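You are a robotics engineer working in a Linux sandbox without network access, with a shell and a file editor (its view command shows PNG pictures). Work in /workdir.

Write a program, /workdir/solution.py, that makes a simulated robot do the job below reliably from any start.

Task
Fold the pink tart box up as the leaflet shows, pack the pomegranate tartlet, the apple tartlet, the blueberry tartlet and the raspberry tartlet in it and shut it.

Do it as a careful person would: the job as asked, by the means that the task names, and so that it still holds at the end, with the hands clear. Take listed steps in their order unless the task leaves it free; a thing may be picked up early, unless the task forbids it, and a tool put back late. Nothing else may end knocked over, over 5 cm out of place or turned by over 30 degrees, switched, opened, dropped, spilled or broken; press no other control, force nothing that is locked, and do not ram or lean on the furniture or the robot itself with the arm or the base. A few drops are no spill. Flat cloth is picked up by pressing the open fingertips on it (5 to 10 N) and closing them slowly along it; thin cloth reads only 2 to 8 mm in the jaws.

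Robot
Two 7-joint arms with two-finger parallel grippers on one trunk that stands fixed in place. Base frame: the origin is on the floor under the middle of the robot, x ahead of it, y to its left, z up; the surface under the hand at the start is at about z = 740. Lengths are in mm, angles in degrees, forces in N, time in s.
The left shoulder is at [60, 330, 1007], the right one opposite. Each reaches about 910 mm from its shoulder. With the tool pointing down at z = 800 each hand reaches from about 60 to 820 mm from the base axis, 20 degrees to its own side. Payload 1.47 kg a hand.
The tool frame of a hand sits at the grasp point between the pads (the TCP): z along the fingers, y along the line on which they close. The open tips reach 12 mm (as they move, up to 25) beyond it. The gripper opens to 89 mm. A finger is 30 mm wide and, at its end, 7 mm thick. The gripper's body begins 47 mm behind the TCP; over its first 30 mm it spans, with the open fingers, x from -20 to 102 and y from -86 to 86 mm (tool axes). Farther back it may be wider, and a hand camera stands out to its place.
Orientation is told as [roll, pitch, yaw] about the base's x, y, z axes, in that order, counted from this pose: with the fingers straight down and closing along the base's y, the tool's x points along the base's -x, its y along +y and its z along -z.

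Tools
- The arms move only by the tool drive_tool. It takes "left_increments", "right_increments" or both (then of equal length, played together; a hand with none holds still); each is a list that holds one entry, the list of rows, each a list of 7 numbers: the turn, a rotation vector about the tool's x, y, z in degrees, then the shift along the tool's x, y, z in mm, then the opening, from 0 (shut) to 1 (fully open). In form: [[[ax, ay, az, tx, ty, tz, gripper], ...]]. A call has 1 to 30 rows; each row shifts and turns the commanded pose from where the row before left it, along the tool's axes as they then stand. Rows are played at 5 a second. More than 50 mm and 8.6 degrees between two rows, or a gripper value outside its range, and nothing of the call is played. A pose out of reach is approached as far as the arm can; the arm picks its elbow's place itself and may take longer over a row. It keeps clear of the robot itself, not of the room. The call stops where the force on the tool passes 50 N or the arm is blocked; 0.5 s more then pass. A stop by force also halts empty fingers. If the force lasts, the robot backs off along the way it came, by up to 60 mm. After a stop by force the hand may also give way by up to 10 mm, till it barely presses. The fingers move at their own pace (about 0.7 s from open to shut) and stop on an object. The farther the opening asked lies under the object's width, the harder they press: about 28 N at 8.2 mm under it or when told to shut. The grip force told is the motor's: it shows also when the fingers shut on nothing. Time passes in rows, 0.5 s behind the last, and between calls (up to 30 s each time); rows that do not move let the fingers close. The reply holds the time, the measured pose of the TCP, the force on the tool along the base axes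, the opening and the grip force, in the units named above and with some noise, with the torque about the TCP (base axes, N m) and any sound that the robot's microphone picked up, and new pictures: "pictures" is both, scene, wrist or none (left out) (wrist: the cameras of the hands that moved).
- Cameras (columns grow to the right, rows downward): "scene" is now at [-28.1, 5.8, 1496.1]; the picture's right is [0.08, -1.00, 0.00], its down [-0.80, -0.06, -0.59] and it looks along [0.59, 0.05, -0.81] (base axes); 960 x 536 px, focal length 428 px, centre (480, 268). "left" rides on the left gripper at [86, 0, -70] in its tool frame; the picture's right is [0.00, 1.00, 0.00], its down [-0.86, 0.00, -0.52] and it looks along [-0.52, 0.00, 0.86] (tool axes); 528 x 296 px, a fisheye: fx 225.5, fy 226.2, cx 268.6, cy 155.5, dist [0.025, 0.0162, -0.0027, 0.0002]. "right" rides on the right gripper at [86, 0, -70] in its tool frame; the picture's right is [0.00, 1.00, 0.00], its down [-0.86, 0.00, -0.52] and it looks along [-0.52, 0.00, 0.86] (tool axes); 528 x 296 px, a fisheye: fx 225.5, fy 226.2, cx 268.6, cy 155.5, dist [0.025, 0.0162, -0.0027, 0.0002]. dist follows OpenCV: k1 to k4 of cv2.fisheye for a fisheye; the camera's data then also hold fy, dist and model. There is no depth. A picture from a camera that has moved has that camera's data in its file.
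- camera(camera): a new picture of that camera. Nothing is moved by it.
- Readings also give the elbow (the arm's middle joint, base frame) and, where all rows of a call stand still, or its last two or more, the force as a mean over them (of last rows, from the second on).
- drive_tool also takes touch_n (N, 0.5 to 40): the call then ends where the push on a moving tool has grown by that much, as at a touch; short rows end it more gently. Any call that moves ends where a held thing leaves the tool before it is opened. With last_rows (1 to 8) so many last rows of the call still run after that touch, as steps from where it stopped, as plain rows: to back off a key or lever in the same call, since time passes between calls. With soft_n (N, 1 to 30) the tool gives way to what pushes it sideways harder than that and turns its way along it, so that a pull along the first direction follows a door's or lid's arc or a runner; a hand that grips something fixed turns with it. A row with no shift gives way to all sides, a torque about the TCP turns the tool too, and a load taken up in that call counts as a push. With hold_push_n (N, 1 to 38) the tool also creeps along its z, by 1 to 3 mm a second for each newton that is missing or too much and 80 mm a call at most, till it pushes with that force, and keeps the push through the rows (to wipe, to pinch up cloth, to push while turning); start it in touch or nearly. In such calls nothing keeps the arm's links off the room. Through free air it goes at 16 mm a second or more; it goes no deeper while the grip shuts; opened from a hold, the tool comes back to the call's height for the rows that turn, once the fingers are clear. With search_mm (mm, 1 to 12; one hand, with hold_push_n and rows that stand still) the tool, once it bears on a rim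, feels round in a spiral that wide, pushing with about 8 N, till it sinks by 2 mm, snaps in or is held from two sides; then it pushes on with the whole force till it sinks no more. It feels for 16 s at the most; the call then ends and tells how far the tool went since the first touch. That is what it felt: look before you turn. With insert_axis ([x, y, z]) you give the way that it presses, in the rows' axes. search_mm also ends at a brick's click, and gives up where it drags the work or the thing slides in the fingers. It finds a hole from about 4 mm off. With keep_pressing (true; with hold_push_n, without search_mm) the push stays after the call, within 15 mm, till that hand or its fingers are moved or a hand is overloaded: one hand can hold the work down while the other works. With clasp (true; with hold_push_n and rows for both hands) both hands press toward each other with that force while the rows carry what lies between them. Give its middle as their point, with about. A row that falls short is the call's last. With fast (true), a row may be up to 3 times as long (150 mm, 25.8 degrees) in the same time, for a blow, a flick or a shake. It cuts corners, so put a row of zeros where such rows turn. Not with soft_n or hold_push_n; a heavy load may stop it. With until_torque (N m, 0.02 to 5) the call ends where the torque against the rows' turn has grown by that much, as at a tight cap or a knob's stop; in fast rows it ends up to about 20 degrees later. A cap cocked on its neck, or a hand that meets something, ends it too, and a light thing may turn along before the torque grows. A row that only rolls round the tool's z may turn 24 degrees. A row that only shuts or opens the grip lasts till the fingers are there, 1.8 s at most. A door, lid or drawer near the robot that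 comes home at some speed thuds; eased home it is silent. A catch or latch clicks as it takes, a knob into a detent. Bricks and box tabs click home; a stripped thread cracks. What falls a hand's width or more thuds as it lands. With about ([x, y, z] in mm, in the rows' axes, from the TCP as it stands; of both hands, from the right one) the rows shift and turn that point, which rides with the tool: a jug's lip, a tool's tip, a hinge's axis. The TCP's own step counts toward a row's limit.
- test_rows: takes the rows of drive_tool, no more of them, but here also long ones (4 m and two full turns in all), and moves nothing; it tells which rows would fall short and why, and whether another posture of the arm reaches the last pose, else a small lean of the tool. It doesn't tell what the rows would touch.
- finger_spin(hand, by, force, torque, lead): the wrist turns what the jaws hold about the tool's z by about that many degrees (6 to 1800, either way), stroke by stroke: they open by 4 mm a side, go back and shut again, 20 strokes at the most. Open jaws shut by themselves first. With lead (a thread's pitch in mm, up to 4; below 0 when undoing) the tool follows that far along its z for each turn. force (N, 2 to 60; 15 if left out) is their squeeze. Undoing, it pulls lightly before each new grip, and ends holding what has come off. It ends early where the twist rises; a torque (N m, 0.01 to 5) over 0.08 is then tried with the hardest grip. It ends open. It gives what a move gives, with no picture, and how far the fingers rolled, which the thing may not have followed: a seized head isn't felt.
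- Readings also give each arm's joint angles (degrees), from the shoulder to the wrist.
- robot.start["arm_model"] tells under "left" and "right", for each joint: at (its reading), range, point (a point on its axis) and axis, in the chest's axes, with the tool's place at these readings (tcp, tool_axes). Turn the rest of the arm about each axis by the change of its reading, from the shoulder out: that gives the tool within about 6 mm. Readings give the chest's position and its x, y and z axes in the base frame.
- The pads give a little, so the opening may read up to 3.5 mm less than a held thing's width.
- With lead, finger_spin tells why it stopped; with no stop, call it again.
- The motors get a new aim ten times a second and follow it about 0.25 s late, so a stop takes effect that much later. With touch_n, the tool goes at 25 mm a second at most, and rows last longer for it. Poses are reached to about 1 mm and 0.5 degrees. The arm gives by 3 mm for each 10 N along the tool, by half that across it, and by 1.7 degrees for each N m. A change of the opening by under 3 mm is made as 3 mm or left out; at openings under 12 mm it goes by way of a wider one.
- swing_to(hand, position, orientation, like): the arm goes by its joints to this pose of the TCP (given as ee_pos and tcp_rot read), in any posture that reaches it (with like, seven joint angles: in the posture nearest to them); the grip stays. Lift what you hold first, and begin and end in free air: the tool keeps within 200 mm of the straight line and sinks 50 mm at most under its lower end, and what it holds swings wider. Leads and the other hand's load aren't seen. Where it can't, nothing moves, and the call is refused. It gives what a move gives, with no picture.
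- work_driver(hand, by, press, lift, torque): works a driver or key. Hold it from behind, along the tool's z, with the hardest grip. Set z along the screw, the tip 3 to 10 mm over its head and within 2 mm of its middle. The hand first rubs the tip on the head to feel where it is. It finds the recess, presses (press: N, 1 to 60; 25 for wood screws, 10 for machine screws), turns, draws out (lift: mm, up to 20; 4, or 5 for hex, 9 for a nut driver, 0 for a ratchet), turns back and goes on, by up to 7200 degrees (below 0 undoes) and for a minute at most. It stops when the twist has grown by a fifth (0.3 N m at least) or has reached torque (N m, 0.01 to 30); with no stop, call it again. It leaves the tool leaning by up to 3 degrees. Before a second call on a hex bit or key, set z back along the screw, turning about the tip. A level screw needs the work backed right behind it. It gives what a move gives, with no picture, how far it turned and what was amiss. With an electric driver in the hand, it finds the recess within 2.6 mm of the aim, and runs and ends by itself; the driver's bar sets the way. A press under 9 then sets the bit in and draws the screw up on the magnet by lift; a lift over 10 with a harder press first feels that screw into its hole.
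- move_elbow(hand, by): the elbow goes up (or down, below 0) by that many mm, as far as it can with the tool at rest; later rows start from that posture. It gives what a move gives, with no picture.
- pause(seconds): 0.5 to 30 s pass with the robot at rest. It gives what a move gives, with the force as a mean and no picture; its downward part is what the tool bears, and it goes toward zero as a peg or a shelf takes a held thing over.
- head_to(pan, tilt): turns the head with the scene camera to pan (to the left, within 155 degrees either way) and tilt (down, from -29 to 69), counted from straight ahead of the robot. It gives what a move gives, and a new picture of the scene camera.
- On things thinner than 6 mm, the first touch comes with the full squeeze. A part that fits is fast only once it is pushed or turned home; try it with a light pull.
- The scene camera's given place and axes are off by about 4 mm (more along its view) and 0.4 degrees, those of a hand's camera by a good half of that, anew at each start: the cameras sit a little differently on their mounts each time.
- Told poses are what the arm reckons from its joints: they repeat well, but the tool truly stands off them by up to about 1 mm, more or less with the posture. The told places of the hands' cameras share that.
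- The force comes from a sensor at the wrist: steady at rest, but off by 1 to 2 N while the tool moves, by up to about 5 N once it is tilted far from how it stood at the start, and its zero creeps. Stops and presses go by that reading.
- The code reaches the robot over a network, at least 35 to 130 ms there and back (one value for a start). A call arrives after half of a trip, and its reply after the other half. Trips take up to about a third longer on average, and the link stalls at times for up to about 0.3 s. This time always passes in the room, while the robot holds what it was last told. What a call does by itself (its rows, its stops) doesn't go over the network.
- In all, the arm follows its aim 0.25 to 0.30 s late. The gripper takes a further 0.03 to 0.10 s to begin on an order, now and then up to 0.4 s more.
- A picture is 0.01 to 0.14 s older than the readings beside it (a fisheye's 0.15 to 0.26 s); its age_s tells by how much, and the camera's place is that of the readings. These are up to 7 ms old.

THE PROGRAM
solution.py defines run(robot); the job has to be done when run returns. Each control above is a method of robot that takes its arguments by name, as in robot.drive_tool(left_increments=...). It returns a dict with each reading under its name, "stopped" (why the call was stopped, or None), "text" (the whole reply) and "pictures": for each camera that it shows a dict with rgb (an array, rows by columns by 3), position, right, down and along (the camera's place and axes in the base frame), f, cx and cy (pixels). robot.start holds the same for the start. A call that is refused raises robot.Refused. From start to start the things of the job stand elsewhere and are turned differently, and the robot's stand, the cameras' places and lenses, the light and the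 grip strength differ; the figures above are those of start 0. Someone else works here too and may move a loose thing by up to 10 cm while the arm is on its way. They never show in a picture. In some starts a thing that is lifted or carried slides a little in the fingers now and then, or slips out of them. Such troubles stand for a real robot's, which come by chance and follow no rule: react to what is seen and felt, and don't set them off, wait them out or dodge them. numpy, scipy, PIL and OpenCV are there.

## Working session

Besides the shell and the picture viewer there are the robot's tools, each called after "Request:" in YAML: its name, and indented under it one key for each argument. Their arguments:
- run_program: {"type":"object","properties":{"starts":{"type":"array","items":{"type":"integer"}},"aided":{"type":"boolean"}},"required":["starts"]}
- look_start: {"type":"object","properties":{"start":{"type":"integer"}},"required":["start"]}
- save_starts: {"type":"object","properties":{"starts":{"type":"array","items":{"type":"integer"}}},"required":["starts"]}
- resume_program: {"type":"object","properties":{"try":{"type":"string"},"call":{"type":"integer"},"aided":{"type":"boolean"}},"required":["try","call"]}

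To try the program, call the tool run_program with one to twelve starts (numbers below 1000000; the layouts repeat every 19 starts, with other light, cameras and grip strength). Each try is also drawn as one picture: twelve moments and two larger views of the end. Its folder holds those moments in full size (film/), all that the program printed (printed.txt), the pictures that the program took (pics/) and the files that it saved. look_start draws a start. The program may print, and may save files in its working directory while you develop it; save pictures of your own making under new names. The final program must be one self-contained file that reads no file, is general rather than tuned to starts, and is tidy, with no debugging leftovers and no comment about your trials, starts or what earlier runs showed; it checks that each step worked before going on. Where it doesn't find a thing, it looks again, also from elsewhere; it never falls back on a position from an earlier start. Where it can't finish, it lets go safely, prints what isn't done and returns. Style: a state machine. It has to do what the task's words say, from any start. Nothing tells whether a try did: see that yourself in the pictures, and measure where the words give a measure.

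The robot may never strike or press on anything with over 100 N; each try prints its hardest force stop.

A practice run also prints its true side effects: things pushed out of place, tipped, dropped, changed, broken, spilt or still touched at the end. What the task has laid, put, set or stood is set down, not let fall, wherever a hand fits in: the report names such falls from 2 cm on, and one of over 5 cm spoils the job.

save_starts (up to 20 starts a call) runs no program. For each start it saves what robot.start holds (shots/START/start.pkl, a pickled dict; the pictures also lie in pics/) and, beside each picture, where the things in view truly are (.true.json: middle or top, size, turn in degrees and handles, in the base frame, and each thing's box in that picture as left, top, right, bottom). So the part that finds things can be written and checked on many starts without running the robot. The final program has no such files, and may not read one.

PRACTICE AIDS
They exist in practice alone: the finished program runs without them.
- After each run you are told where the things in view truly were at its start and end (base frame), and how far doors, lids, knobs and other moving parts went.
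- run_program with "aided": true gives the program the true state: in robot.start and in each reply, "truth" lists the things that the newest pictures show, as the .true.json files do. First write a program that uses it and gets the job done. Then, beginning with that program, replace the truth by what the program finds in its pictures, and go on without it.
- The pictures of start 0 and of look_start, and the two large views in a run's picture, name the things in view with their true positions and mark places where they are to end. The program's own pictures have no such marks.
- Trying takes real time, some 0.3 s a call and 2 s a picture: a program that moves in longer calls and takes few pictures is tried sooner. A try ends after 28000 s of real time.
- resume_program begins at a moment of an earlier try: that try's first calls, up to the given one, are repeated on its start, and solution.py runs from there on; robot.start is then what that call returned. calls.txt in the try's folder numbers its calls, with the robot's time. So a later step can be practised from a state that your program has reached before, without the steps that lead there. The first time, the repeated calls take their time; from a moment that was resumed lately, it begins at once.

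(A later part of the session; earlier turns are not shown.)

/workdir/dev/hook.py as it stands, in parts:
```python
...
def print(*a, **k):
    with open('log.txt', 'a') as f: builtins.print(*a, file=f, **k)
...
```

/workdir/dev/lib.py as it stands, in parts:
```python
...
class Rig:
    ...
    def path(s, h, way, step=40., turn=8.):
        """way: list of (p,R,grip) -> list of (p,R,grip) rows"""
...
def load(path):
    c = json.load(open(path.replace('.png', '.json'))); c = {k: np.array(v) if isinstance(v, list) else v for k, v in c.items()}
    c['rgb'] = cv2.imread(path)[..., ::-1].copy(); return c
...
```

```bash
cd /workdir && cat dev/lib.py dev/sk.py
```

```text
import numpy as np, cv2, json, pickle
from scipy.spatial.transform import Rotation as Rot, Slerp
np.set_printoptions(precision=1, suppress=True, linewidth=200)
R0 = np.diag([-1., 1., -1.])
def rpy(r=0, p=0, y=0): return Rot.from_euler('xyz', [r, p, y], degrees=True).as_matrix() @ R0
def to_rpy(R): return Rot.from_matrix(R @ R0.T).as_euler('xyz', degrees=True)
def rot(axis, deg):
    a = np.array({'x': (1, 0, 0), 'y': (0, 1, 0), 'z': (0, 0, 1)}[axis] if isinstance(axis, str) else axis, float)
    return Rot.from_rotvec(a / np.linalg.norm(a) * np.radians(deg)).as_matrix()
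def V(*a): return np.array(a, float)

class Rig:
    def __init__(s, robot):
        s.r = robot; s.last = robot.start; s.cmd = {}; s.grip = {}
        s.truth = {}
        s.note(robot.start)
        for h in ('left', 'right'):
            s.cmd[h] = s.pose(h); s.grip[h] = float(np.clip(s.last[h + '_opening'] / 88.9, 0, 1))
    def note(s, rep):
        s.last = {**s.last, **rep}
        t = rep.get('truth')
        if t:
            for x in (t['things'] if isinstance(t, dict) else t): s.truth[x['name']] = x
        return rep
    def pose(s, h): return np.array(s.last[h + '_ee_pos'], float), rpy(*s.last[h + '_tcp_rot'])
    def force(s, h): return np.array(s.last[h + '_ft_force'], float)
    def sync(s, h): s.cmd[h] = s.pose(h)
    def path(s, h, way, step=40., turn=8.):
        """way: list of (p,R,grip) -> list of (p,R,grip) rows"""
        p, R = s.cmd[h]; g = s.grip[h]; out = []
        for w in way:
            q = p if w[0] is None else np.array(w[0], float); Q = R if w[1] is None else w[1]
            g2 = g if len(w) < 3 or w[2] is None else w[2]
            rv = Rot.from_matrix(R.T @ Q).as_rotvec()
            n = max(1, int(np.ceil(max(np.linalg.norm(q - p) / step, np.degrees(np.linalg.norm(rv)) / turn) - 1e-6)))
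            for i in range(1, n + 1):
                out.append((p + (q - p) * i / n, R @ Rot.from_rotvec(rv * i / n).as_matrix(), g2))
            p, R, g = q, Q, g2
        return out
    def rows(s, h, poses):
        p, R = s.cmd[h]; rows = []
        for q, Q, g in poses:
            rows.append([*np.degrees(Rot.from_matrix(R.T @ Q).as_rotvec()), *(R.T @ (q - p)), g]); p, R = q, Q
        return [[float(v) for v in r] for r in rows]
    def play(s, paths, pictures=None, quiet=True, **kw):
        n = max(len(p) for p in paths.values())
        paths = {h: p + [p[-1]] * (n - len(p)) for h, p in paths.items()}
        for k in range(0, n, 30):
            a = {h + '_increments': [s.rows(h, p[k:k + 30])] for h, p in paths.items()}
            if pictures and k + 30 >= n: a['pictures'] = pictures
            rep = s.note(s.r.drive_tool(**a, **kw))
            for h, p in paths.items():
                q, Q, g = p[k:k + 30][-1]; s.cmd[h] = (q, Q); s.grip[h] = g
            if not quiet:
                for h in paths: print('  ', h[0], 't=%.1f' % rep['clock'], 'at', s.pose(h)[0], to_rpy(s.pose(h)[1]), 'err', s.pose(h)[0] - s.cmd[h][0], 'F', s.force(h), 'o', rep[h + '_opening'], rep[h + '_finger_force'], rep['stopped'] or '', [l for l in rep['text'].split('\n') if 'sound' in l or 'hear' in l] or '')
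            far = [l for l in rep['text'].split('\n') if 'out of reach' in l]
            if far: print('  !!', far)
            if far or rep['stopped'] or kw.get('hold_push_n') or kw.get('soft_n'):
                for h in paths: s.sync(h)
            if far or rep['stopped']: break
        return rep
    def go(s, h, p=None, R=None, g=None, step=40., turn=8., **kw):
        return s.play({h: s.path(h, [(p, R, g)], step, turn)}, **kw)
    def via(s, h, way, step=40., turn=8., **kw):
        return s.play({h: s.path(h, way, step, turn)}, **kw)
    def both(s, lw, rw, step=40., turn=8., **kw):
        return s.play({'left': s.path('left', lw, step, turn), 'right': s.path('right', rw, step, turn)}, **kw)
    def cam(s, c): return s.note(s.r.camera(camera=c))['pictures'][c]
    def angles(s, tag=''):
        print(tag, {k[14:]: t['now'] for k, t in s.truth.items() if 'now' in t and 'tart box' in k}, 'BOX', {k: s.truth['pink tart box'].get(k) for k in ('centre', 'yaw', 'tilt')})

CAM_POS = V(86, 0, -70)
CAM_AXES = np.array([[0, 1, 0], [-.857, 0, -.516], [-.516, 0, .857]]).T
def look_pose(eye, target, down):
    a = np.array(target, float) - eye; a /= np.linalg.norm(a)
    d = np.array(down, float) - a * (a @ down); d /= np.linalg.norm(d)
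    C = np.column_stack([np.cross(d, a), d, a])
    R = Rot.from_matrix(C @ CAM_AXES.T).as_matrix()
    return eye - R @ CAM_POS, R
def project(c, P):
    P = np.asarray(P, float) - c['position']
    x, y, z = P @ np.array(c['right']), P @ np.array(c['down']), P @ np.array(c['along'])
    if 'dist' not in c: return np.stack([c['cx'] + c['f'] * x / z, c['cy'] + c['f'] * y / z], -1)
    r = np.hypot(x, y) + 1e-9; t = np.arctan2(r, z); k = c['dist']
    td = t * (1 + k[0] * t**2 + k[1] * t**4 + k[2] * t**6 + k[3] * t**8)
    return np.stack([c['cx'] + c['f'] * td * x / r, c['cy'] + c['fy'] * td * y / r], -1)
def ray(c, uv):
    uv = np.asarray(uv, float)
    x = (uv[..., 0] - c['cx']) / c['f']; y = (uv[..., 1] - c['cy']) / c.get('fy', c['f']); z = np.ones_like(x)
    if 'dist' in c:
        td = np.hypot(x, y) + 1e-9; t = td.copy(); k = c['dist']
        for _ in range(12): t = td / (1 + k[0] * t**2 + k[1] * t**4 + k[2] * t**6 + k[3] * t**8)
        x, y, z = np.sin(t) * x / td, np.sin(t) * y / td, np.cos(t)
    d = x[..., None] * np.array(c['right']) + y[..., None] * np.array(c['down']) + z[..., None] * np.array(c['along'])
    return d / np.linalg.norm(d, axis=-1, keepdims=True)
def on_plane(c, uv, z):
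    d = ray(c, uv); p = np.array(c['position'])
    return p + d * ((z - p[2]) / d[..., 2])[..., None]
def load(path):
    c = json.load(open(path.replace('.png', '.json'))); c = {k: np.array(v) if isinstance(v, list) else v for k, v in c.items()}
    c['rgb'] = cv2.imread(path)[..., ::-1].copy(); return c
def ortho(c, origin, ex, ey, w, h, res=1.):
    u, v = np.meshgrid(np.arange(int(w / res)) * res, np.arange(int(h / res)) * res)
    uv = project(c, origin + u[..., None] * ex + v[..., None] * ey).astype(np.float32)
    return cv2.remap(c['rgb'], uv[..., 0], uv[..., 1], cv2.INTER_CUBIC)

class Kin:
    def __init__(s, start, h):
        m = start['arm_model'][h]; A = np.array(start['chest axes']).T; o = np.array(start['chest position'])
        s.q0 = np.array(m['at']); s.lim = np.array(m['range'])
        s.pt = np.array(m['point']) @ A.T + o; s.ax = np.array(m['axis']) @ A.T; s.ax /= np.linalg.norm(s.ax, axis=1)[:, None]
        s.p = A @ np.array(m['tcp']) + o; s.R = Rot.from_matrix(A @ np.array(m['tool_axes']).T).as_matrix()
    def fk(s, q):
        R, t = np.eye(3), np.zeros(3); P, A = [], []
        Rs = Rot.from_rotvec(s.ax * np.radians(q - s.q0)[:, None]).as_matrix()
        for i in range(7):
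            P.append(R @ s.pt[i] + t); A.append(R @ s.ax[i])
            t = t + R @ (s.pt[i] - Rs[i] @ s.pt[i]); R = R @ Rs[i]
        return R @ s.p + t, R @ s.R, np.array(P), np.array(A)
    def ik(s, p, R, q, pull=None, n=80):
        q = np.array(q, float); pull = q.copy() if pull is None else np.array(pull, float)
        for it in range(n):
            p1, R1, P, A = s.fk(q)
            e = np.r_[(p - p1) / 300, Rot.from_matrix(R @ R1.T).as_rotvec()]
            J = np.vstack([np.cross(A, p1 - P).T / 300, A.T])
            Ji = J.T @ np.linalg.inv(J @ J.T + 1e-4 * np.eye(6))
            z = np.radians(pull - q) * V(1, .3, 1, .1, .5, .1, 0) * (.3 if it < n - 15 else 0)
            d = Ji @ e + z - Ji @ (J @ z); d *= min(1, .3 / (np.abs(d).max() + 1e-9))
            q = q + np.degrees(d); q[6] = (q[6] + 180) % 360 - 180; q[:6] = np.clip(q[:6], s.lim[:6, 0], s.lim[:6, 1])
        return q, np.linalg.norm(e)

def tipz(o): return 12 + np.sqrt(55**2 - (o / 2 - 9)**2) - 42.04
def frame(z, x):
    z = np.array(z, float) / np.linalg.norm(z); x = np.array(x, float) - z * (z @ x); x /= np.linalg.norm(x)
    return np.column_stack([x, np.cross(z, x), z])
def swing(g, h, p, R, like=None):
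    k = Kin(g.r.start if 'arm_model' in g.r.start else START, h)
    az = np.degrees(np.arctan2(p[1] - k.pt[0][1], p[0] - k.pt[0][0])) * k.ax[0][2]
    q, e = k.ik(p, R, like or [az - 15, 20, 15, 110, 0, 60, 0])
    rep = g.note(g.r.swing_to(hand=h, position=[float(v) for v in p], orientation=[float(v) for v in to_rpy(R)], like=[float(v) for v in q]))
    g.sync(h); g.cmd[h] = (np.array(p, float), R)
    print('swing', h, 't=%.1f' % rep['clock'], q, round(e, 4), '->', rep[h + '_joint angles'], g.pose(h)[0], rep['stopped'])
    return rep

class Box:
    def __init__(s, x, y, yaw, z=740.): s.o = V(x, y, z); s.R = rot('z', yaw); s.yaw = yaw
    def p(s, *a): return s.o + s.R @ np.array(a if len(a) == 3 else a[0], float)
    def inv(s, p): return s.R.T @ (np.array(p) - s.o)
    def at(s, tip, R, o=0., off=(0, 0, 0)):
        """TCP pose that puts the point `off` (tool axes, from the middle of the fingertips) at tip (box frame)."""
        Q = s.R @ R
        return s.p(tip) - Q @ (V(*off) + V(0, 0, tipz(o))), Q, o / 88.9
def true_box(g):
    T = g.truth; b = T['pink tart box']; c = V(*b['centre']); yaw = b['yaw']
    return Box(c[0], c[1], yaw)
def tool(cam, *tilts):
    """fingers down, camera toward the box direction `cam` (degrees from +X), then turns about box axes."""
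    R = frame((0, 0, -1), (np.cos(np.radians(cam)), np.sin(np.radians(cam)), 0))
    for a, d in tilts: R = rot(a, d) @ R
    return R
def tip_of(g, B, h):
    p, R = g.pose(h); return B.inv(p + R[:, 2] * tipz(g.last[h + '_opening']))
def report(g, B, h, tag=''):
    print(tag, h[0], 'tip', tip_of(g, B, h), 'F', B.R.T @ g.force(h), 'o', g.last[h + '_opening'], g.last['stopped'] or '')

import builtins
_LOG = []
def print(*a, **k):
    with open('log.txt', 'a') as f: builtins.print(*a, file=f, **k)
SHORT = {'left lid wing': 'Lw', 'lid': 'lid', 'lid flap': 'flap', 'back wall': 'back', 'left back ear': 'Lbe', 'front wall': 'front', 'wall top': 'top', 'left front ear': 'Lfe', 'right lid wing': 'Rw', 'right back ear': 'Rbe', 'left side': 'L', 'right side': 'R', 'inner wall': 'inner', 'right front ear': 'Rfe'}
def _angles(s, tag=''):
    b = s.truth['pink tart box']
    return ' '.join(f"{SHORT[k[14:]]}={t['now']:.0f}" for k, t in sorted(s.truth.items()) if 'now' in t and 'tart box' in k and abs(t['now']) > .5) + f" | {b['centre']} {b['yaw']} {b['tilt']}"
Rig.angles = _angles
def report(g, B, h, tag='', off=(0, 0, 0), ang=True):
    p, R = g.pose(h)
    print(tag, 't=%.0f' % g.last['clock'], h[0], 'tip', tip_of(g, B, h) + B.R.T @ R @ V(*off), 'F', B.R.T @ g.force(h), 'o', g.last[h + '_opening'], (g.last['stopped'] or '')[:30], g.angles() if ang else '')
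def cs(a): return np.cos(np.radians(a)), np.sin(np.radians(a))

START = {'arm_model': {'left': {'at': [39.41, -14.55, -14.12, 122.01, -3.68, 72.09, -153.14], 'range': [[-175.0, 175.0], [-116.0, 118.0], [-175.0, 175.0], [-3.0, 181.0], [-175.0, 175.0], [-95.0, 178.0], [-175.0, 175.0]], 'point': [[60.0, 330.0, 0.0], [60.0, 330.0, 0.0], [3.1, 376.7, 283.6], [49.3, 355.4, 296.4], [363.6, 201.8, 265.0], [363.6, 201.8, 265.0], [431.5, 167.4, 168.1]], 'axis': [[0.0, 0.0, -1.0], [0.6349, 0.7726, 0.0], [0.1941, -0.1595, -0.9679], [0.4333, 0.8992, -0.0613], [-0.8492, 0.4301, 0.3065], [0.4517, 0.8922, -0.0003], [-0.0009, 0.0008, 1.0]], 'slides': [False, False, False, False, False, False, False], 'tcp': [431.6, 167.3, 18.3], 'tool_axes': [[-1.0, -0.0001, -0.0009], [-0.0001, 1.0, -0.0008], [0.0009, -0.0008, -1.0]]}, 'right': {'at': [80.16, -32.38, -46.63, 120.82, -23.11, 83.3, -138.77], 'range': [[-175.0, 175.0], [-116.0, 118.0], [-175.0, 175.0], [-3.0, 181.0], [-175.0, 175.0], [-95.0, 178.0], [-175.0, 175.0]], 'point': [[60.0, -330.0, 0.0], [60.0, -330.0, 0.0], [33.2, -484.6, 247.5], [76.0, -461.1, 266.8], [358.2, -254.3, 297.5], [358.2, -254.3, 297.5], [415.3, -204.3, 200.5]], 'axis': [[0.0, 0.0, 1.0], [-0.9853, 0.1709, 0.0], [-0.0915, -0.5276, 0.8446], [-0.5717, 0.7223, 0.3893], [0.7471, 0.6544, -0.117], [-0.6589, 0.7522, -0.0007], [0.0002, -0.0007, -1.0]], 'slides': [False, False, False, False, False, False, False], 'tcp': [415.4, -204.4, 50.7], 'tool_axes': [[-1.0, 0.0002, -0.0002], [0.0002, 1.0, -0.0007], [0.0002, -0.0007, -1.0]]}}, 'chest axes': [[1.0, 0.0004, 0.0], [-0.0004, 1.0, 0.0], [0.0, 0.0, 1.0]], 'chest position': [-0.1, 0.1, 1007.2]}
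def support(R, n, wx=15., wy=13.): return abs(R[:, 0] @ n) * wx + abs(R[:, 1] @ n) * wy
def peek(g, *cams):
    for c in cams: g.cam(c)

def mirror(v, s): return V(v[0] * s, v[1], v[2])
def press(g, h, B, tip, R, force=30, o=0., **kw):
    g.go(h, *B.at(V(*tip) + V(0, 0, 4), R, o))
    return g.via(h, [(None, None)] * 8, hold_push_n=force, keep_pressing=True, **kw)
def fork(B, s, a, y=-126, o=9.):
    """s=+1 far, -1 near; a fold angle"""
    R = tool(0, ('x', 90), ('z', 8 * s), ('y', -s * a)); c, n = cs(a)
    return B.at((s * (86.6 + 30 * c), y, 1.5 + 30 * n), R, o)
def arc(B, R, hinge, u0, u1, a, r):
    """shut fingers touching the outer face of a panel that has turned by a from u0 toward u1"""
    c, s = cs(a); d = c * V(*u0) + s * V(*u1); n = s * V(*u0) - c * V(*u1)
    k = np.clip(n @ R / .3, -1, 1)
    return B.at(V(*hinge) + r * d + 1.5 * n + R @ V(15 * k[0], 6.5 * k[1], 0), R)
def lift(g, h, dz=40):
    g.via(h, [(g.cmd[h][0] + V(0, 0, dz), None), (None, None)]); g.sync(h)
SHOULDER = {'left': V(60, 330, 0), 'right': V(60, -330, 0)}
def hold(g, h, B, tip, R, force=25, o=0., **kw):
    p, Q, o = B.at(V(*tip) + V(0, 0, 3), R, o)
    g.go(h, p, Q, o)
    home = (SHOULDER[h] - p) * V(1, 1, 0); a = V(0, 0, -1) + .3 * home / np.linalg.norm(home)
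    a = Q.T @ a / np.linalg.norm(a)
    return g.via(h, [(None, None)] * 8, hold_push_n=force, keep_pressing=True, insert_axis=[float(v) for v in a], **kw)
def chain(f, t):
    """inner wall's crease for a front wall at f and the two top creases at t in all"""
    a, b = cs(f), cs(f + t / 2)
    return V(0, -91.6 - 50.9 * a[0] - 6.7 * b[0], 1.5 + 50.9 * a[1] + 6.7 * b[1])
def sounds(g): return [l for l in g.last['text'].split('\n') if 'sound' in l or 'hear' in l or 'click' in l]
def squeeze(B, a, r=36., over=3.):
    """jaws across the front wall and the inner wall, the latter pointing a degrees from flat"""
    c, s = cs(a - 180); tip = V(0, -85 + r * c + 1.5 * s, 52.4 - r * s + 1.5 * c)
    lam = np.interp(a, (150, 180, 210, 270), (40, 25, 3, 0)); o = (tip[1] + 93.1) / cs(lam)[0]
    return B.at(tip + V(0, over, 0), tool(0, ('x', lam)), o, (0, -o / 2, 0))
def pitched(B, a, y=-93.):
    """box frame tipped by a about its front bottom edge"""
    C = Box(0, 0, B.yaw); C.R = B.R @ rot('x', a); C.o = B.p(0, y, 0) - C.R @ V(0, y, 0); return C
STD = ('clock', 'left_', 'right_', 'chest', 'head', 'left joints', 'right joints', 'stops so')
def sounds(g): return [l[:200] for l in g.last['text'].split('\n') if l.strip() and not l.startswith(STD)]
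def lid_box(g):
    t = g.truth['pink tart box lid']; a = t['axis']; yaw = np.degrees(np.arctan2(a[1], a[0]))
    B = Box(0, 0, yaw); B.o = V(t['pivot'][0], t['pivot'][1], 740) - B.R @ V(0, 142.7, 0); print('lid frame', B.o, round(yaw, 1), t['pivot'], t['centre']); return B
```

```bash
cd /workdir && for f in e6 e9 e10 e11 e16; do echo "#### $f"; cat dev/$f.py; done
```

```text
#### e6
def run(robot):
    g = Rig(robot); B = Box(473, -86, -3); T = Box(455, -232, 0)
    RL = tool(0)
    swing(g, 'left', *B.at((0, 70, 120), RL)[:2])
    press(g, 'left', B, (0, 70, 3), RL, 12, 88.9); report(g, B, 'left', 'pressed')
    for k in (.33, .67, 1):
        M = Box(*(B.o + (T.o - B.o) * k)[:2], B.yaw + (T.yaw - B.yaw) * k)
        p, R, o = M.at((0, 70, 3), RL, 88.9); p[2] = g.pose('left')[0][2]
        g.via('left', [(p, R, o), (p, R, o)], step=12, hold_push_n=12, keep_pressing=True, pictures='wrist'); report(g, M, 'left', 'drag')
    B = true_box(g)
    g.via('left', [B.at((0, 70, 25), RL, 88.9), B.at((0, 50, 25), RL, 0)])
    RH = tool(0, ('x', -12))
    press(g, 'left', B, (0, 20, 3), RH, 30, pictures='wrist'); report(g, B, 'left', 'hold')
    B = true_box(g); h = 'right'
    g.go(h, g=18 / 88.9)
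    p, R, o = fork(B, -1, 0, -200, 18)
    swing(g, h, p + V(0, -30, 120), R, [-48, 45, 2, 117, 43, 96, -80])
    for s in (-1, 1):
        g.via(h, [fork(B, s, 0, -225, 18), fork(B, s, 0, -160, 18)], pictures='both'); report(g, B, h, 'before')
        g.via(h, [fork(B, s, 0, -126, 18), fork(B, s, 0)], step=15, pictures='wrist'); report(g, B, h, 'in')
        for a0, a1 in ((0, 32), (32, 96)):
            g.via(h, [fork(B, s, a) for a in np.arange(a0 + 8, a1 + 1, 8)] + [fork(B, s, a1)], turn=8.2, pictures='wrist'); report(g, B, h, f'roll {a1}'); print(g.last['right_moment'])
        g.via(h, [fork(B, s, a) for a in np.arange(88, 55, -8)] + [fork(B, s, 56, -126, 18), fork(B, s, 56, -225, 18)], turn=8.2, pictures='both'); report(g, B, h, 'out')
        if s < 0: g.via(h, [fork(B, s, 0, -240, 18), fork(B, 1, 0, -240, 18)])
    report(g, B, 'left', 'holder')
#### e9
def run(robot):
    g = Rig(robot); B = Box(458, -242, -2); h = 'right'
    RH = tool(0, ('x', -15)); RP = tool(0, ('x', 15))
    lift(g, 'left', 20)
    hold(g, 'left', B, (0, 30, 3), RH, pictures='wrist'); report(g, B, 'left', 'hold')
    B = true_box(g)
    g.via(h, [B.at((150, -150, 70), tool(0, ('x', 45))), B.at((160, -55, 70), RP)])
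    for s, top, dwell in ((1, 168, 15), (-1, 150, 28)):
        A = lambda a, r=38: arc(B, RP, (s * 86.6, -55, 1.5), (s, 0, 0), (0, 0, 1), a, r)
        g.via(h, [B.at((s * 150, -55, 70), RP), B.at((s * 150, -55, 22), RP), A(90, 30)] + [A(a) for a in (105, 120, 135, 146, top, top, top)], step=25, pictures='wrist'); report(g, B, h, 'side')
        g.note(robot.pause(seconds=dwell)); g.cam(h); report(g, B, h, 'dwell')
        g.via(h, [A(a) for a in (125, 100, 70)] + [B.at((s * 125, -55, 70), RP)] * 2, pictures='wrist'); report(g, B, h, 'free')
    B = true_box(g)
    for s, top, dwell in ((-1, 165, 3), (1, 158, 8)):
        E = lambda e, r=40: arc(B, RP, (s * 87, -88.3, 10), (0, -1, 0), (-s, 0, 0), e, r)
        g.via(h, [B.at((s * 145, -125, 70), RP), B.at((s * 145, -125, 14), RP), (None, None), E(0)] + [E(e) for e in range(20, 141, 20)] + [E(top)] * 2, step=25, pictures='wrist'); report(g, B, h, f'ear {top}')
        g.note(robot.pause(seconds=dwell))
        g.via(h, [E(e) for e in (130, 100, 75, 55)] + [B.at((s * 45, -120, 70), RP)] * 2, pictures='wrist'); report(g, B, h, 'free')
    lift(g, 'left', 70)
    g.go('left', *B.at((0, 100, 75), RH))
    g.go('right', *B.at((0, -40, 70), RP))
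    hold(g, 'right', B, (0, -40, 3), RP, 20); h = 'left'; report(g, B, 'right', 'hold')
    for s in (-1, 1):
        E = lambda e, r=40: arc(B, RH, (s * 87, 88.3, 12), (0, 1, 0), (-s, 0, 0), e, r)
        for w in (B.at((s * 145, 125, 70), RH), B.at((s * 145, 125, 30), RH), B.at((s * 145, 125, 14), RH), E(0)):
            g.go(h, *w, step=25); report(g, B, h, 'step', ang=False); print(g.last['left_joint angles'])
        g.via(h, [E(e) for e in range(20, 161, 20)] + [E(160)] * 8 + [E(e) for e in (130, 100, 75, 55)] + [B.at((s * 45, 120, 70), RH)] * 2, step=25, pictures='wrist'); report(g, B, h, 'free')
    B = true_box(g)
    lift(g, 'right', 70)
    g.go(h, *B.at((0, 60, 70), RH))
    hold(g, h, B, (0, 60, 3), RH); h = 'right'
    for s in (1, -1):
        A = lambda a, r=38: arc(B, RP, (s * 86.6, -55, 1.5), (s, 0, 0), (0, 0, 1), a, r)
        g.via(h, [B.at((s * 135, -55, 80), RP), B.at((s * 135, -55, 38), RP), A(94), A(94), A(94), B.at((s * 135, -55, 40), RP), B.at((s * 135, -55, 80), RP)], step=25, pictures='wrist'); report(g, B, h, 'side')
    B = true_box(g)
    lean = lambda a: tool(0, ('x', np.interp(a, (70, 190), (45, 0))))
    F = lambda f, t, r=36: arc(B, lean(f + t), chain(f, t), (0, -1, 0), (0, 0, 1), f + t, r)
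    g.via(h, [B.at((0, -230, 60), lean(0)), B.at((0, -235, -28), lean(0)), F(-16, 0)] + [F(*w) for w in [(0, 0), (10, 2), (20, 4), (30, 6), (40, 9), (50, 12), (60, 14), (70, 16), (80, 19), (88, 22), (88, 22)]], pictures='wrist'); report(g, B, h, 'front up')
    for way in ([(90, 40), (90, 55), (90, 70)], [(90, 85), (90, 100)], [(90, 115), (90, 130)]):
        g.via(h, [F(*w) for w in way + way[-1:]], pictures='wrist'); report(g, B, h, f'front {way[-1]}')
#### e10
def run(robot):
    g = Rig(robot); B = Box(464, -257, -4); h = 'right'
    RH = tool(0, ('x', -15)); RP = tool(0, ('x', 15))
    lean = lambda a: tool(0, ('x', np.interp(a, (70, 190), (45, 0))))
    F = lambda f, t, r=36: arc(B, lean(f + t), chain(f, t), (0, -1, 0), (0, 0, 1), f + t, r)
    g.via(h, [F(90, 140)] * 8, pictures='wrist'); report(g, B, h, 'deeper')
    RA = tool(0, ('x', 42)); A = lambda y, z: B.at((0, y, z), RA, 88.9, (0, 44.45, 0))
    g.via(h, [F(90, 100), F(90, 70), F(90, 40), B.at((0, -100, 115), RA), B.at((0, -150, 115), RA), A(-180, 75), A(-150, 30), A(-130, 20), A(-130, 20)], pictures='wrist'); report(g, B, h, 'entered')
    g.via(h, [A(-91.6 - 40 * cs(f)[0], 40 * cs(f)[1]) for f in (45, 60, 75, 85, 93, 93)], pictures='wrist'); report(g, B, h, 'front up')
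    for way in ((150, 165, 180), (195, 210, 225), (235, 245, 255), (262, 270)):
        g.via(h, [squeeze(B, a) for a in way for _ in range(2)], pictures='wrist'); report(g, B, h, f'squeeze {way[-1]}'); print(sounds(g), g.last['right_finger_force'])
    g.via(h, [B.at((0, -88.3, 15), tool(0), 3)] * 4, pictures='wrist'); report(g, B, h, 'pinch'); print(sounds(g), g.last['right_finger_force'])
    g.via(h, [B.at((0, -88.3, 15), tool(0), 30)] * 6, pictures='both'); report(g, B, h, 'released'); print(g.last['text'])
#### e11
def run(robot):
    g = Rig(robot); B = Box(464, -257, -4); h = 'right'
    RH = tool(0, ('x', -15)); RP = tool(0, ('x', 15)); RV = tool(0)
    for o, z in ((24, 14), (18, 17), (13, 20), (8, 22), (3, 22), (3, 16)):
        g.via(h, [B.at((0, -93.1 + max(o, 9.7) / 2, z), RV, o)] * 2, pictures='wrist'); report(g, B, h, f'pinch {o}'); print(sounds(g), g.last['right_finger_force'])
    g.via(h, [B.at((0, -88.3, 16), RV, 40)] * 6, pictures='wrist'); report(g, B, h, 'released'); print(sounds(g))
    if g.truth['pink tart box inner wall']['now'] < 75: return
    g.via(h, [B.at((0, -88.3, 20), RV, 2)] * 4); lift(g, 'left', 90)
    B = Box(450, -160, 0)
    g.both([B.at((0, 160, 90), RH)], [B.at((0, -88.3, 20), RV, 2)] * 2, step=25, pictures='wrist'); report(g, B, h, 'moved')
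    B = true_box(g); h = 'left'; s = 1
    E = lambda e, r=40: arc(B, RH, (s * 87, 88.3, 12), (0, 1, 0), (-s, 0, 0), e, r)
    g.via(h, [B.at((s * 124, 70, 80), RH), B.at((s * 124, 70, 14), RH), (None, None), E(-20)] + [E(e) for e in range(0, 161, 20)] + [E(162)] * 12 + [E(e) for e in (130, 100, 75, 55)] + [B.at((s * 45, 120, 80), RH)] * 2, step=30, pictures='wrist'); report(g, B, h, 'ear')
    RA = tool(0, ('x', -45))
    g.via(h, [B.at((0, 385, 80), RA), B.at((0, 385, 7), RA)])
    C = pitched(B, 9)
    g.via('right', [C.at((0, -88.3, 20), RV, 2)] * 3, turn=3, pictures='both'); report(g, B, 'right', 'pitched'); print(sounds(g), g.truth['pink tart box lid flap']['centre'])
    g.go(h, *B.at((0, 335, 7), RA), step=20)
    g.via('right', [B.at((0, -88.3, 19), RV, 2)] * 3, turn=3, pictures='both'); report(g, B, 'right', 'level')
    for way in (range(5, 46, 5), range(50, 91, 5)):
        g.via(h, [arc(B, tool(0, ('x', -np.interp(a, (0, 45, 90), (45, 45, 30)))), (0, 91.6, 1.5), (0, 1, 0), (0, 0, 1), a, np.interp(a, (0, 45, 90), (243, 225, 200))) for a in way] + [(None, None)], pictures='wrist'); report(g, B, h, 'lid')
    g.via(h, [arc(B, RA, (0, 91.6, 1.5), (0, 1, 0), (0, 0, 1), a, 230) for a in (80, 65, 50, 35, 25, 25, 25)], pictures='both'); report(g, B, h, 'free')
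#### e16
RH = tool(0, ('x', -15)); RP = tool(0, ('x', 28)); RV = tool(0); RA = tool(0, ('x', -45))
def grab(g, B):
    g.via('right', [B.at((0, -88.3, 80), RV, 40), B.at((0, -88.3, 20), RV, 40)] + [B.at((0, -88.3, 20), RV, 2)] * 4); report(g, B, 'right', 'grab', ang=False)
def under(g, B, x, y):
    g.via('left', [B.at((x, y + 55, 60), RA), B.at((x, y + 55, 7), RA)])
    g.via('right', [pitched(B, 8).at((0, -88.3, 20), RV, 2)] * 3, turn=3)
    g.go('left', *B.at((x, y, 7), RA), step=20)
    g.via('right', [B.at((0, -88.3, 19), RV, 2)] * 3, turn=3)
def pin(g, B, x, y):
    g.via('right', [B.at((0, -88.3, 20), RV, 40)] * 3 + [B.at((0, -88.3, 80), RV, 40), B.at((x, y, 80), RP, 0), B.at((x, y, 30), RP, 0)])
    g.go('right', *B.at((x, y, 10), RP), step=10)
    hold(g, 'right', B, (x, y, 4), RP, 28, pictures='wrist'); report(g, B, 'right', 'hold')
def lid(B, R, b, a, s): c = cs(b); return arc(B, R, (0, 91.6 + 51.1 * c[0], 1.5 + 51.1 * c[1]), (0, 1, 0), (0, 0, 1), a, s)
def claw(B, phi, o=88.9):
    c, s = cs(phi); P = V(0, 91.6 - 79 * c + 1.5 * s, 52.6 + 79 * s + 1.5 * c)
    lam = np.degrees(np.arccos((94.5 - P[1]) / 88.9))
    return B.at(P, tool(0, ('x', -lam)), o, (0, o / 2, 0))
def tuck(B, phi, f, r=23):
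    c, s = cs(phi); return arc(B, tool(0, ('x', 38)), (0, 91.6 - 173 * c, 52.6 + 173 * s), (0, 1, 0), (0, 0, 1), 180 - phi + f, r)
def finish(g, B):
    h = 'left'; RB = tool(0, ('x', 38))
    g.via('right', [B.at((0, -88.3, 20), RV, 40)] * 3 + [B.at((0, -88.3, 75), RV, 40), B.at((0, -115, 75), RB, 0), B.at((0, -110, 38), RB, 0)], pictures='wrist')
    B = true_box(g)
    g.via('right', [B.at((0, -99, 38), RB, 0)] * 2)
    lean = lambda a: tool(0, ('x', -np.interp(a, (75, 100, 155), (55, 45, 32))))
    g.via(h, [lid(B, lean(0), 20, 25, 150)] + [lid(B, lean(b + 12), b, b + 12, 79) for b in range(18, 89, 7)] + [(None, None)], pictures='both'); report(g, B, h, 'up')
    g.via(h, [lid(B, lean(a), 89, a, 79) for a in range(105, 156, 7)] + [(None, None)] * 8, pictures='both'); report(g, B, h, 'down')
    g.via(h, [claw(B, 25, o) for o in (0, 15, 30, 45, 60, 75, 88.9, 88.9, 88.9)], pictures='both'); report(g, B, h, 'claw')
    h = 'right'
    g.via(h, [B.at((0, -135, 45), RB), B.at((0, -130, 125), RB), tuck(B, 25, 40)], step=25, pictures='both'); report(g, B, h, 'at flap')
    for way in ((55, 70, 80), (90, 100, 110, 116)):
        g.via(h, [tuck(B, 25, f) for f in way + way[-1:]], pictures='both'); report(g, B, h, f'flap {way[-1]}'); print(g.force('left'))
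    for way in (((22, 114), (19, 112), (16, 110)), ((13.5, 108), (11.5, 106))):
        way += way[-1:]
        g.play({'left': [claw(B, p) for p, f in way], 'right': [tuck(B, p, f) for p, f in way]}, pictures='both'); report(g, B, h, f'in {way[-1]}'); print(g.force('left'))
    g.via(h, [B.at((0, -105, 66), RB), B.at((0, -105, 100), RB), B.at((0, -62, 98), RP)], step=15, pictures='both'); report(g, B, h, 'off')
    way = (10, 8, 6, 4, 2, 0, -1, -1)
    g.play({'left': [claw(B, p + 2) for p in way], 'right': [lid(B, RP, 90, 180 - p, 152) for p in way]}, pictures='both'); report(g, B, h, 'shut'); print(g.force('left'), sounds(g))
    g.note(g.r.pause(seconds=5))
    g.both([(g.cmd['left'][0] + V(0, 10, 80), None)], [(g.cmd['right'][0] + V(0, 0, 80), None)], step=10, pictures='both'); report(g, B, h, 'released')
    g.note(g.r.pause(seconds=10)); g.cam('scene'); report(g, B, h, 'later')
def run(robot):
    g = Rig(robot); B = true_box(g)
    g.grip['right'] = 2 / 88.9; g.grip['left'] = 0
    lift(g, 'left', 70)
    B = Box(450, -162, 0)
    g.via('right', [B.at((0, -88.3, 19), RV, 2)] * 3, pictures='wrist'); B = true_box(g); report(g, B, 'right', 'placed')
    h = 'right'
    g.via(h, [B.at((0, -88.3, 20), RV, 40)] * 3 + [B.at((0, -88.3, 70), RV, 40)] + [B.at((0, -88.3, 70), RV, 0)] * 3 + [B.at((0, -88, 60), RV, 0)], pictures='wrist'); B = true_box(g)
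    for f in (12, 22, 32):
        hold(g, h, B, (0, -88, 54), RV, f, pictures='wrist'); report(g, B, h, f'roof {f}'); print(sounds(g)); lift(g, h, 30)
    g.cam(h); B = true_box(g); grab(g, B)
    h = 'left'
    under(g, B, 0, 345); pin(g, B, 0, 203)
    F = lambda a: arc(B, tool(0, ('x', -np.interp(a, (40, 120), (45, 15)))), (0, 315.7, 1.5), (0, 1, 0), (0, 0, 1), a, 30)
    g.via(h, [F(a) for a in (40, 55, 70, 85, 100, 115)] + [F(125)] * 8 + [F(a) for a in (100, 70, 45)] + [B.at((0, 365, 60), RH)], pictures='wrist'); report(g, B, h, 'flap')
    for s in (1, -1):
        lift(g, 'right', 80); B = true_box(g); grab(g, B)
        under(g, B, s * 120, 285); pin(g, B, s * 12, 203); B = true_box(g)
        RW = tool(0, ('x', -20))
        W = lambda a, y=263: arc(B, RW, (s * 82, y, 1.5), (s, 0, 0), (0, 0, 1), a, 31)
        g.via(h, [B.at((s * x, y, z), RA) for x, y, z in ((115, 285, 11), (109, 285, 15), (103, 284, 17), (98, 282, 19), (98, 282, 19))] + [B.at((s * 102, 272, 22), tool(0, ('x', -35))), B.at((s * 102, 263, 26), RW)]
              + [W(a) for a in (100, 115, 130, 145, 160)] + [W(169)] * 15 + [W(a) for a in (140, 110, 80, 60)] + [B.at((s * 125, 275, 70), RH)], pictures='both'); report(g, B, h, 'free')
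    lift(g, 'right', 80); B = true_box(g); grab(g, B)
    under(g, B, 0, 298)
    U = lambda a, r=None: arc(B, tool(0, ('x', -np.interp(a, (0, 45, 90), (45, 45, 30)))), (0, 91.6, 1.5), (0, 1, 0), (0, 0, 1), a, r or np.interp(a, (0, 45, 90), (207, 205, 200)))
    g.via(h, [U(a) for a in range(10, 106, 5)] + [(None, None)] * 15, pictures='both'); report(g, B, h, 'lid')
    g.via(h, [U(a) for a in range(95, 24, -7)] + [(None, None)], pictures='both'); report(g, B, h, 'free'); print(g.truth['pink tart box lid'])
    finish(g, B)
```

```bash
cd /workdir && python3 - <<'E'
import json,pickle,numpy as np
np.set_printoptions(precision=0,suppress=True,linewidth=200)
for l in range(19):
    T={}
    for c in ('scene','left','right'):
        for t in json.load(open(f'shots/{l}/pics/000_{c}.true.json'))['things']: T[t['name']]=t
    if l==0:
        for k,t in T.items():
            if 'tart box ' not in k: print(k,{a:b for a,b in t.items() if a not in('name','box')})
    b=T['pink tart box']
    o=[(k[:9],t.get('centre') or t.get('top')) for k,t in T.items() if 'tart box' not in k and 'tartlet' not in k]
    ts=sorted([(t['centre'][1],k[0],t['centre'][0]) for k,t in T.items() if k.endswith('tartlet')])
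    print(l,b['centre'],b['yaw'],''.join(x[1] for x in ts),ts[0][2],ts[-1][2],ts[0][0],[x for x in o if 'loll' in x[0]][:1])
E
ls runs | tail -12; cat runs/025_start0/log.txt | cut -c1-230 | tail -42
```

```text
pink tart box {'centre': [473.0, -86.0, 741.0], 'size': [173.0, 183.0, 3.0], 'yaw': -3.0, 'tilt': 0, 'foot_top_z': [740.0, 743.0]}
pomegranate tartlet {'centre': [685.0, 151.0, 761.0], 'size': [54.0, 54.0, 27.0], 'yaw': -86.0, 'tilt': 0, 'foot_top_z': [748.0, 775.0]}
apple tartlet {'centre': [692.0, 59.0, 761.0], 'size': [54.0, 54.0, 27.0], 'yaw': -46.0, 'tilt': 0, 'foot_top_z': [748.0, 775.0]}
blueberry tartlet {'centre': [699.0, -32.0, 761.0], 'size': [54.0, 54.0, 27.0], 'yaw': -6.0, 'tilt': 0, 'foot_top_z': [748.0, 775.0]}
raspberry tartlet {'centre': [706.0, -124.0, 761.0], 'size': [54.0, 54.0, 27.0], 'yaw': 34.0, 'tilt': 0, 'foot_top_z': [748.0, 775.0]}
lolly stick {'centre': [570.0, 360.0, 795.0], 'size': [18.0, 18.0, 102.0], 'yaw': -90.0, 'tilt': 0, 'foot_top_z': [744.0, 846.0]}
0 [473.0, -86.0, 741.0] -3.0 rbap 706.0 685.0 -124.0 [('lolly sti', [570.0, 360.0, 795.0])]
1 [458.0, -23.0, 741.0] -7.0 rbap 676.0 687.0 -115.0 []
2 [455.0, -11.0, 741.0] 14.0 rbap 673.0 688.0 -207.0 []
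3 [475.0, -59.0, 741.0] 24.0 rbap 700.0 678.0 -268.0 []
4 [450.0, 39.0, 741.0] 2.0 pabr 692.0 688.0 3.0 []
5 [338.0, 87.0, 741.0] 3.0 rbap 568.0 570.0 -94.0 []
6 [427.0, -1.0, 741.0] 17.0 rbap 650.0 642.0 -197.0 []
7 [409.0, -185.0, 741.0] -5.0 rbap 581.0 598.0 -284.0 [('lolly sti', [470.0, 310.0, 795.0])]
8 [439.0, -79.0, 741.0] 7.0 rbap 704.0 702.0 -158.0 []
9 [436.0, 30.0, 741.0] -11.0 rbap 641.0 655.0 -154.0 []
10 [529.0, -48.0, 741.0] 20.0 rbap 756.0 737.0 -66.0 []
11 [453.0, -51.0, 741.0] 30.0 rbap 692.0 679.0 -12.0 []
12 [363.0, -140.0, 741.0] 0.0 rbap 595.0 599.0 -276.0 []
13 [440.0, -36.0, 741.0] 17.0 rbap 677.0 687.0 -191.0 []
14 [477.0, -178.0, 741.0] 18.0 rbap 698.0 677.0 -216.0 []
15 [397.0, -37.0, 741.0] -1.0 rbap 582.0 595.0 11.0 [('lolly sti', [470.0, 555.0, 795.0])]
16 [402.0, 68.0, 741.0] 19.0 rbap 629.0 631.0 -142.0 []
17 [345.0, -110.0, 741.0] 7.0 rbap 606.0 600.0 -225.0 [('lolly sti', [520.0, 360.0, 795.0])]
18 [391.0, -182.0, 741.0] 17.0 rbap 599.0 597.0 -41.0 [('lolly sti', [520.0, 355.0, 795.0])]
026_start110
026_start113
026_start95
026_start98
026_start99
027_start100
027_start105
027_start107
027_start99
028_start100
028_start105
028_start109
placed t=239 r tip [ -0.8 -88.9  18. ] F [-0.3 -0.3 -0.3] o 9.8  front=90 inner=103 Lbe=92 Lfe=90 L=89 Rbe=88 Rfe=90 R=91 top=77 | [451.0, -161.0, 742.0] 0.0 0
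roof 12 t=245 r tip [ -0.  -87.3  54.4] F [-0.3  0.4 12.4] o 0.0  front=90 inner=97 Lbe=92 Lfe=90 L=89 Rbe=88 Rfe=90 R=91 top=82 | [451.0, -161.0, 742.0] 0.0 0
['heard: click, click']
roof 22 t=249 r tip [ -0.2 -86.7  53.5] F [-4.9 -0.3 24.6] o 0.0  front=90 inner=90 Lbe=92 Lfe=90 L=89 Rbe=88 Rfe=90 R=91 top=89 | [450.0, -162.0, 742.0] 0.0 0
[]
roof 32 t=254 r tip [ -0.5 -87.1  53.3] F [-5.2 -0.1 34.5] o 0.0  front=90 inner=87 Lbe=92 Lfe=90 L=90 Rbe=88 Rfe=90 R=91 top=92 | [450.0, -161.0, 742.0] 0.0 0
[]
grab t=258 r tip [  0.3 -87.9  19.5] F [ 0.1 -0.4  0. ] o 9.8  
hold t=274 r tip [ -1.1 204.4   3.2] F [-4.2 -1.5 31.1] o 0.0  front=90 inner=88 Lbe=92 Lfe=90 L=90 flap=39 Rbe=88 Rfe=90 R=91 top=92 | [449.0, -164.0, 742.0] 0.0 0
flap t=280 l tip [ -1.4 365.   60.3] F [ 0.  -0.7 -0.8] o 0.0  front=90 inner=88 Lbe=92 Lfe=90 L=90 flap=61 Rbe=88 Rfe=90 R=91 top=92 | [449.0, -164.0, 742.0] 0.0 0
grab t=285 r tip [ -0.4 -88.6  20. ] F [-0.1 -0.4 -0.2] o 9.8  
hold t=300 r tip [ 13.  203.1   3.2] F [-2.  -1.9 30.2] o 0.0  front=90 inner=89 Lbe=92 Lfe=90 L=90 flap=61 Rbe=88 Rfe=90 Rw=42 R=91 top=91 | [446.0, -169.0, 742.0] -1.0 0
free t=309 l tip [123.4 275.4  69.8] F [ 0.5  0.  -0.8] o 0.0  front=90 inner=90 Lbe=92 Lfe=90 L=90 flap=61 Rbe=88 Rfe=90 Rw=92 R=91 top=91 | [446.0, -169.0, 742.0] -1.0 0
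grab t=314 r tip [ -0.2 -87.9  19.4] F [ 0.  -0.5 -0.2] o 9.8  
hold t=331 r tip [-11.  202.6   3.3] F [-2.5 -3.4 29.9] o 0.0  front=90 inner=91 Lbe=92 Lfe=90 Lw=36 L=90 flap=61 Rbe=88 Rfe=90 Rw=92 R=91 top=90 | [453.0, -174.0, 742.0] 0.0 0
free t=340 l tip [-126.1  274.4   69.9] F [ 0.1 -0.1 -0.5] o 0.0  front=90 inner=90 Lbe=92 Lfe=90 Lw=92 L=90 flap=61 Rbe=88 Rfe=90 Rw=92 R=91 top=90 | [454.0, -175.0, 742.0] 0.0 0
grab t=345 r tip [ -1.4 -87.8  18.3] F [-0.3 -0.3 -0.2] o 9.8  
lid t=361 l tip [ -0.1  46.5 192.1] F [ 0.4  1.2 -0.1] o 0.0  back=90 front=90 inner=92 Lbe=92 Lfe=90 Lw=92 L=90 lid=18 flap=62 Rbe=88 Rfe=90 Rw=92 R=91 top=89 | [455.0, -176.0, 743.0] 0.0 1
free t=364 l tip [ -1.1 283.5  82.5] F [ 0.9  0.1 -0.5] o 0.0  back=90 front=90 inner=92 Lbe=92 Lfe=90 Lw=92 L=90 lid=6 flap=62 Rbe=88 Rfe=90 Rw=92 R=91 top=89 | [455.0, -175.0, 742.0] 0.0 0
{'name': 'pink tart box lid', 'centre': [456.0, 20.0, 832.0], 'moves': 'turns', 'axis': [1.0, 0.0, 0.0], 'pivot': [456.0, -43.0, 773.0], 'now': 5.6, 'shut_open': [90.0, 0.0]}
up t=372 l tip [ -0.3  85.1 126.5] F [ 1.   0.8 -0.5] o 0.0  back=89 front=90 inner=91 Lbe=92 Lfe=90 Lw=92 L=90 lid=10 flap=62 Rbe=88 Rfe=90 Rw=92 R=91 top=88 | [455.0, -175.0, 743.0] 0.0 1
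down t=376 l tip [-0.2 20.4 89.9] F [0.2 0.1 0.4] o 0.0  back=90 front=89 inner=91 Lbe=92 Lfe=90 Lw=92 L=90 lid=64 flap=62 Rbe=88 Rfe=90 Rw=92 R=91 top=88 | [455.0, -175.0, 741.0] 0.0 0
claw t=379 l tip [ 0.4 56.  65.4] F [ 0.8 -0.8  6.3] o 86.6  back=85 front=89 inner=91 Lbe=89 Lfe=90 Lw=92 L=90 lid=72 flap=61 Rbe=89 Rfe=90 Rw=92 R=91 top=88 | [455.0, -175.0, 741.0] 0.0 0
at flap t=381 r tip [ -1.4 -82.6 124.4] F [ 0.4 -0.5 -0.9] o 0.0  back=85 front=89 inner=91 Lbe=89 Lfe=90 Lw=92 L=90 lid=72 flap=61 Rbe=89 Rfe=90 Rw=92 R=91 top=88 | [455.0, -175.0, 741.0] 0.0 0
flap 80 t=382 r tip [ -1.4 -84.4 102.7] F [ 0.9 -1.  -0.2] o 0.0  back=85 front=89 inner=91 Lbe=89 Lfe=90 Lw=92 L=90 lid=72 flap=63 Rbe=89 Rfe=90 Rw=92 R=91 top=88 | [455.0, -175.0, 741.0] 0.0 0
[ 0.7 -0.6  5.9]
flap 116 t=384 r tip [ -0.7 -71.8  98. ] F [ 0.5 -4.2  0. ] o 0.0  back=85 front=89 inner=91 Lbe=89 Lfe=90 Lw=92 L=90 lid=72 flap=99 Rbe=89 Rfe=90 Rw=92 R=91 top=88 | [455.0, -175.0, 742.0] 0.0 0
[-0.3  1.5  7.5]
in (16, 110) t=386 r tip [ -1.2 -80.   72.3] F [ 0.3 -3.6 -0.2] o 0.0  back=86 front=89 inner=91 Lbe=89 Lfe=90 Lw=91 L=90 lid=79 flap=96 Rbe=89 Rfe=90 Rw=92 R=91 top=88 | [455.0, -175.0, 741.0] 0.0 0
[-1.  3.  9.]
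in (11.5, 106) t=387 r tip [ -1.  -83.8  59.1] F [ 0.6 -4.7  0. ] o 0.0  back=88 front=89 inner=91 Lbe=89 Lfe=90 Lw=91 L=90 lid=82 flap=93 Rbe=90 Rfe=90 Rw=92 R=91 top=88 | [455.0, -175.0, 741.0] 0.0 0
[-2.7  3.9 11.5]
off t=389 r tip [ -0.3 -61.3  96.6] F [ 0.2 -0.8 -0.4] o 0.0  back=90 front=89 inner=91 Lbe=89 Lfe=90 Lw=91 L=90 lid=80 flap=95 Rbe=90 Rfe=90 Rw=92 R=91 top=88 | [455.0, -175.0, 741.0] 0.0 0
shut t=392 r tip [ -1.4 -54.   53.7] F [ 0.9 -0.9  0.4] o 0.0  back=90 front=89 inner=91 Lbe=89 Lfe=90 Lw=91 L=90 lid=90 flap=90 Rbe=90 Rfe=90 Rw=92 R=91 top=88 | [456.0, -177.0, 741.0] 0.0 0
[-2.6  6.4 17.5] []
released t=400 r tip [ -0.9 -54.3 133. ] F [ 0.4 -0.7 -0.7] o 0.0  back=88 front=89 inner=91 Lbe=89 Lfe=90 Lw=91 L=90 lid=94 flap=86 Rbe=90 Rfe=90 Rw=92 R=91 top=88 | [453.0, -165.0, 742.0] 0.0 0
later t=410 r tip [ -0.9 -54.3 132.9] F [ 0.6 -0.8 -0.8] o 0.0  back=88 front=89 inner=91 Lbe=89 Lfe=90 Lw=91 L=90 lid=94 flap=86 Rbe=90 Rfe=90 Rw=92 R=91 top=88 | [453.0, -165.0, 742.0] 0.0 0
```

```bash
cd /workdir && python3 - <<'E'
import sys; sys.path.insert(0,'dev')
import lib, cv2, numpy as np, pickle
ims=[]
for l in (7,17,0,14):
    c=pickle.load(open(f'shots/{l}/start.pkl','rb'))['pictures']['scene']
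    c={k:(np.array(v) if isinstance(v,list) else v) for k,v in c.items()}
    ims.append(cv2.resize(c['rgb'][...,::-1],(800,447)))
cv2.imwrite('v/a.png',np.vstack([np.hstack(ims[:2]),np.hstack(ims[2:])]))
E
```

```text
(no output)
```

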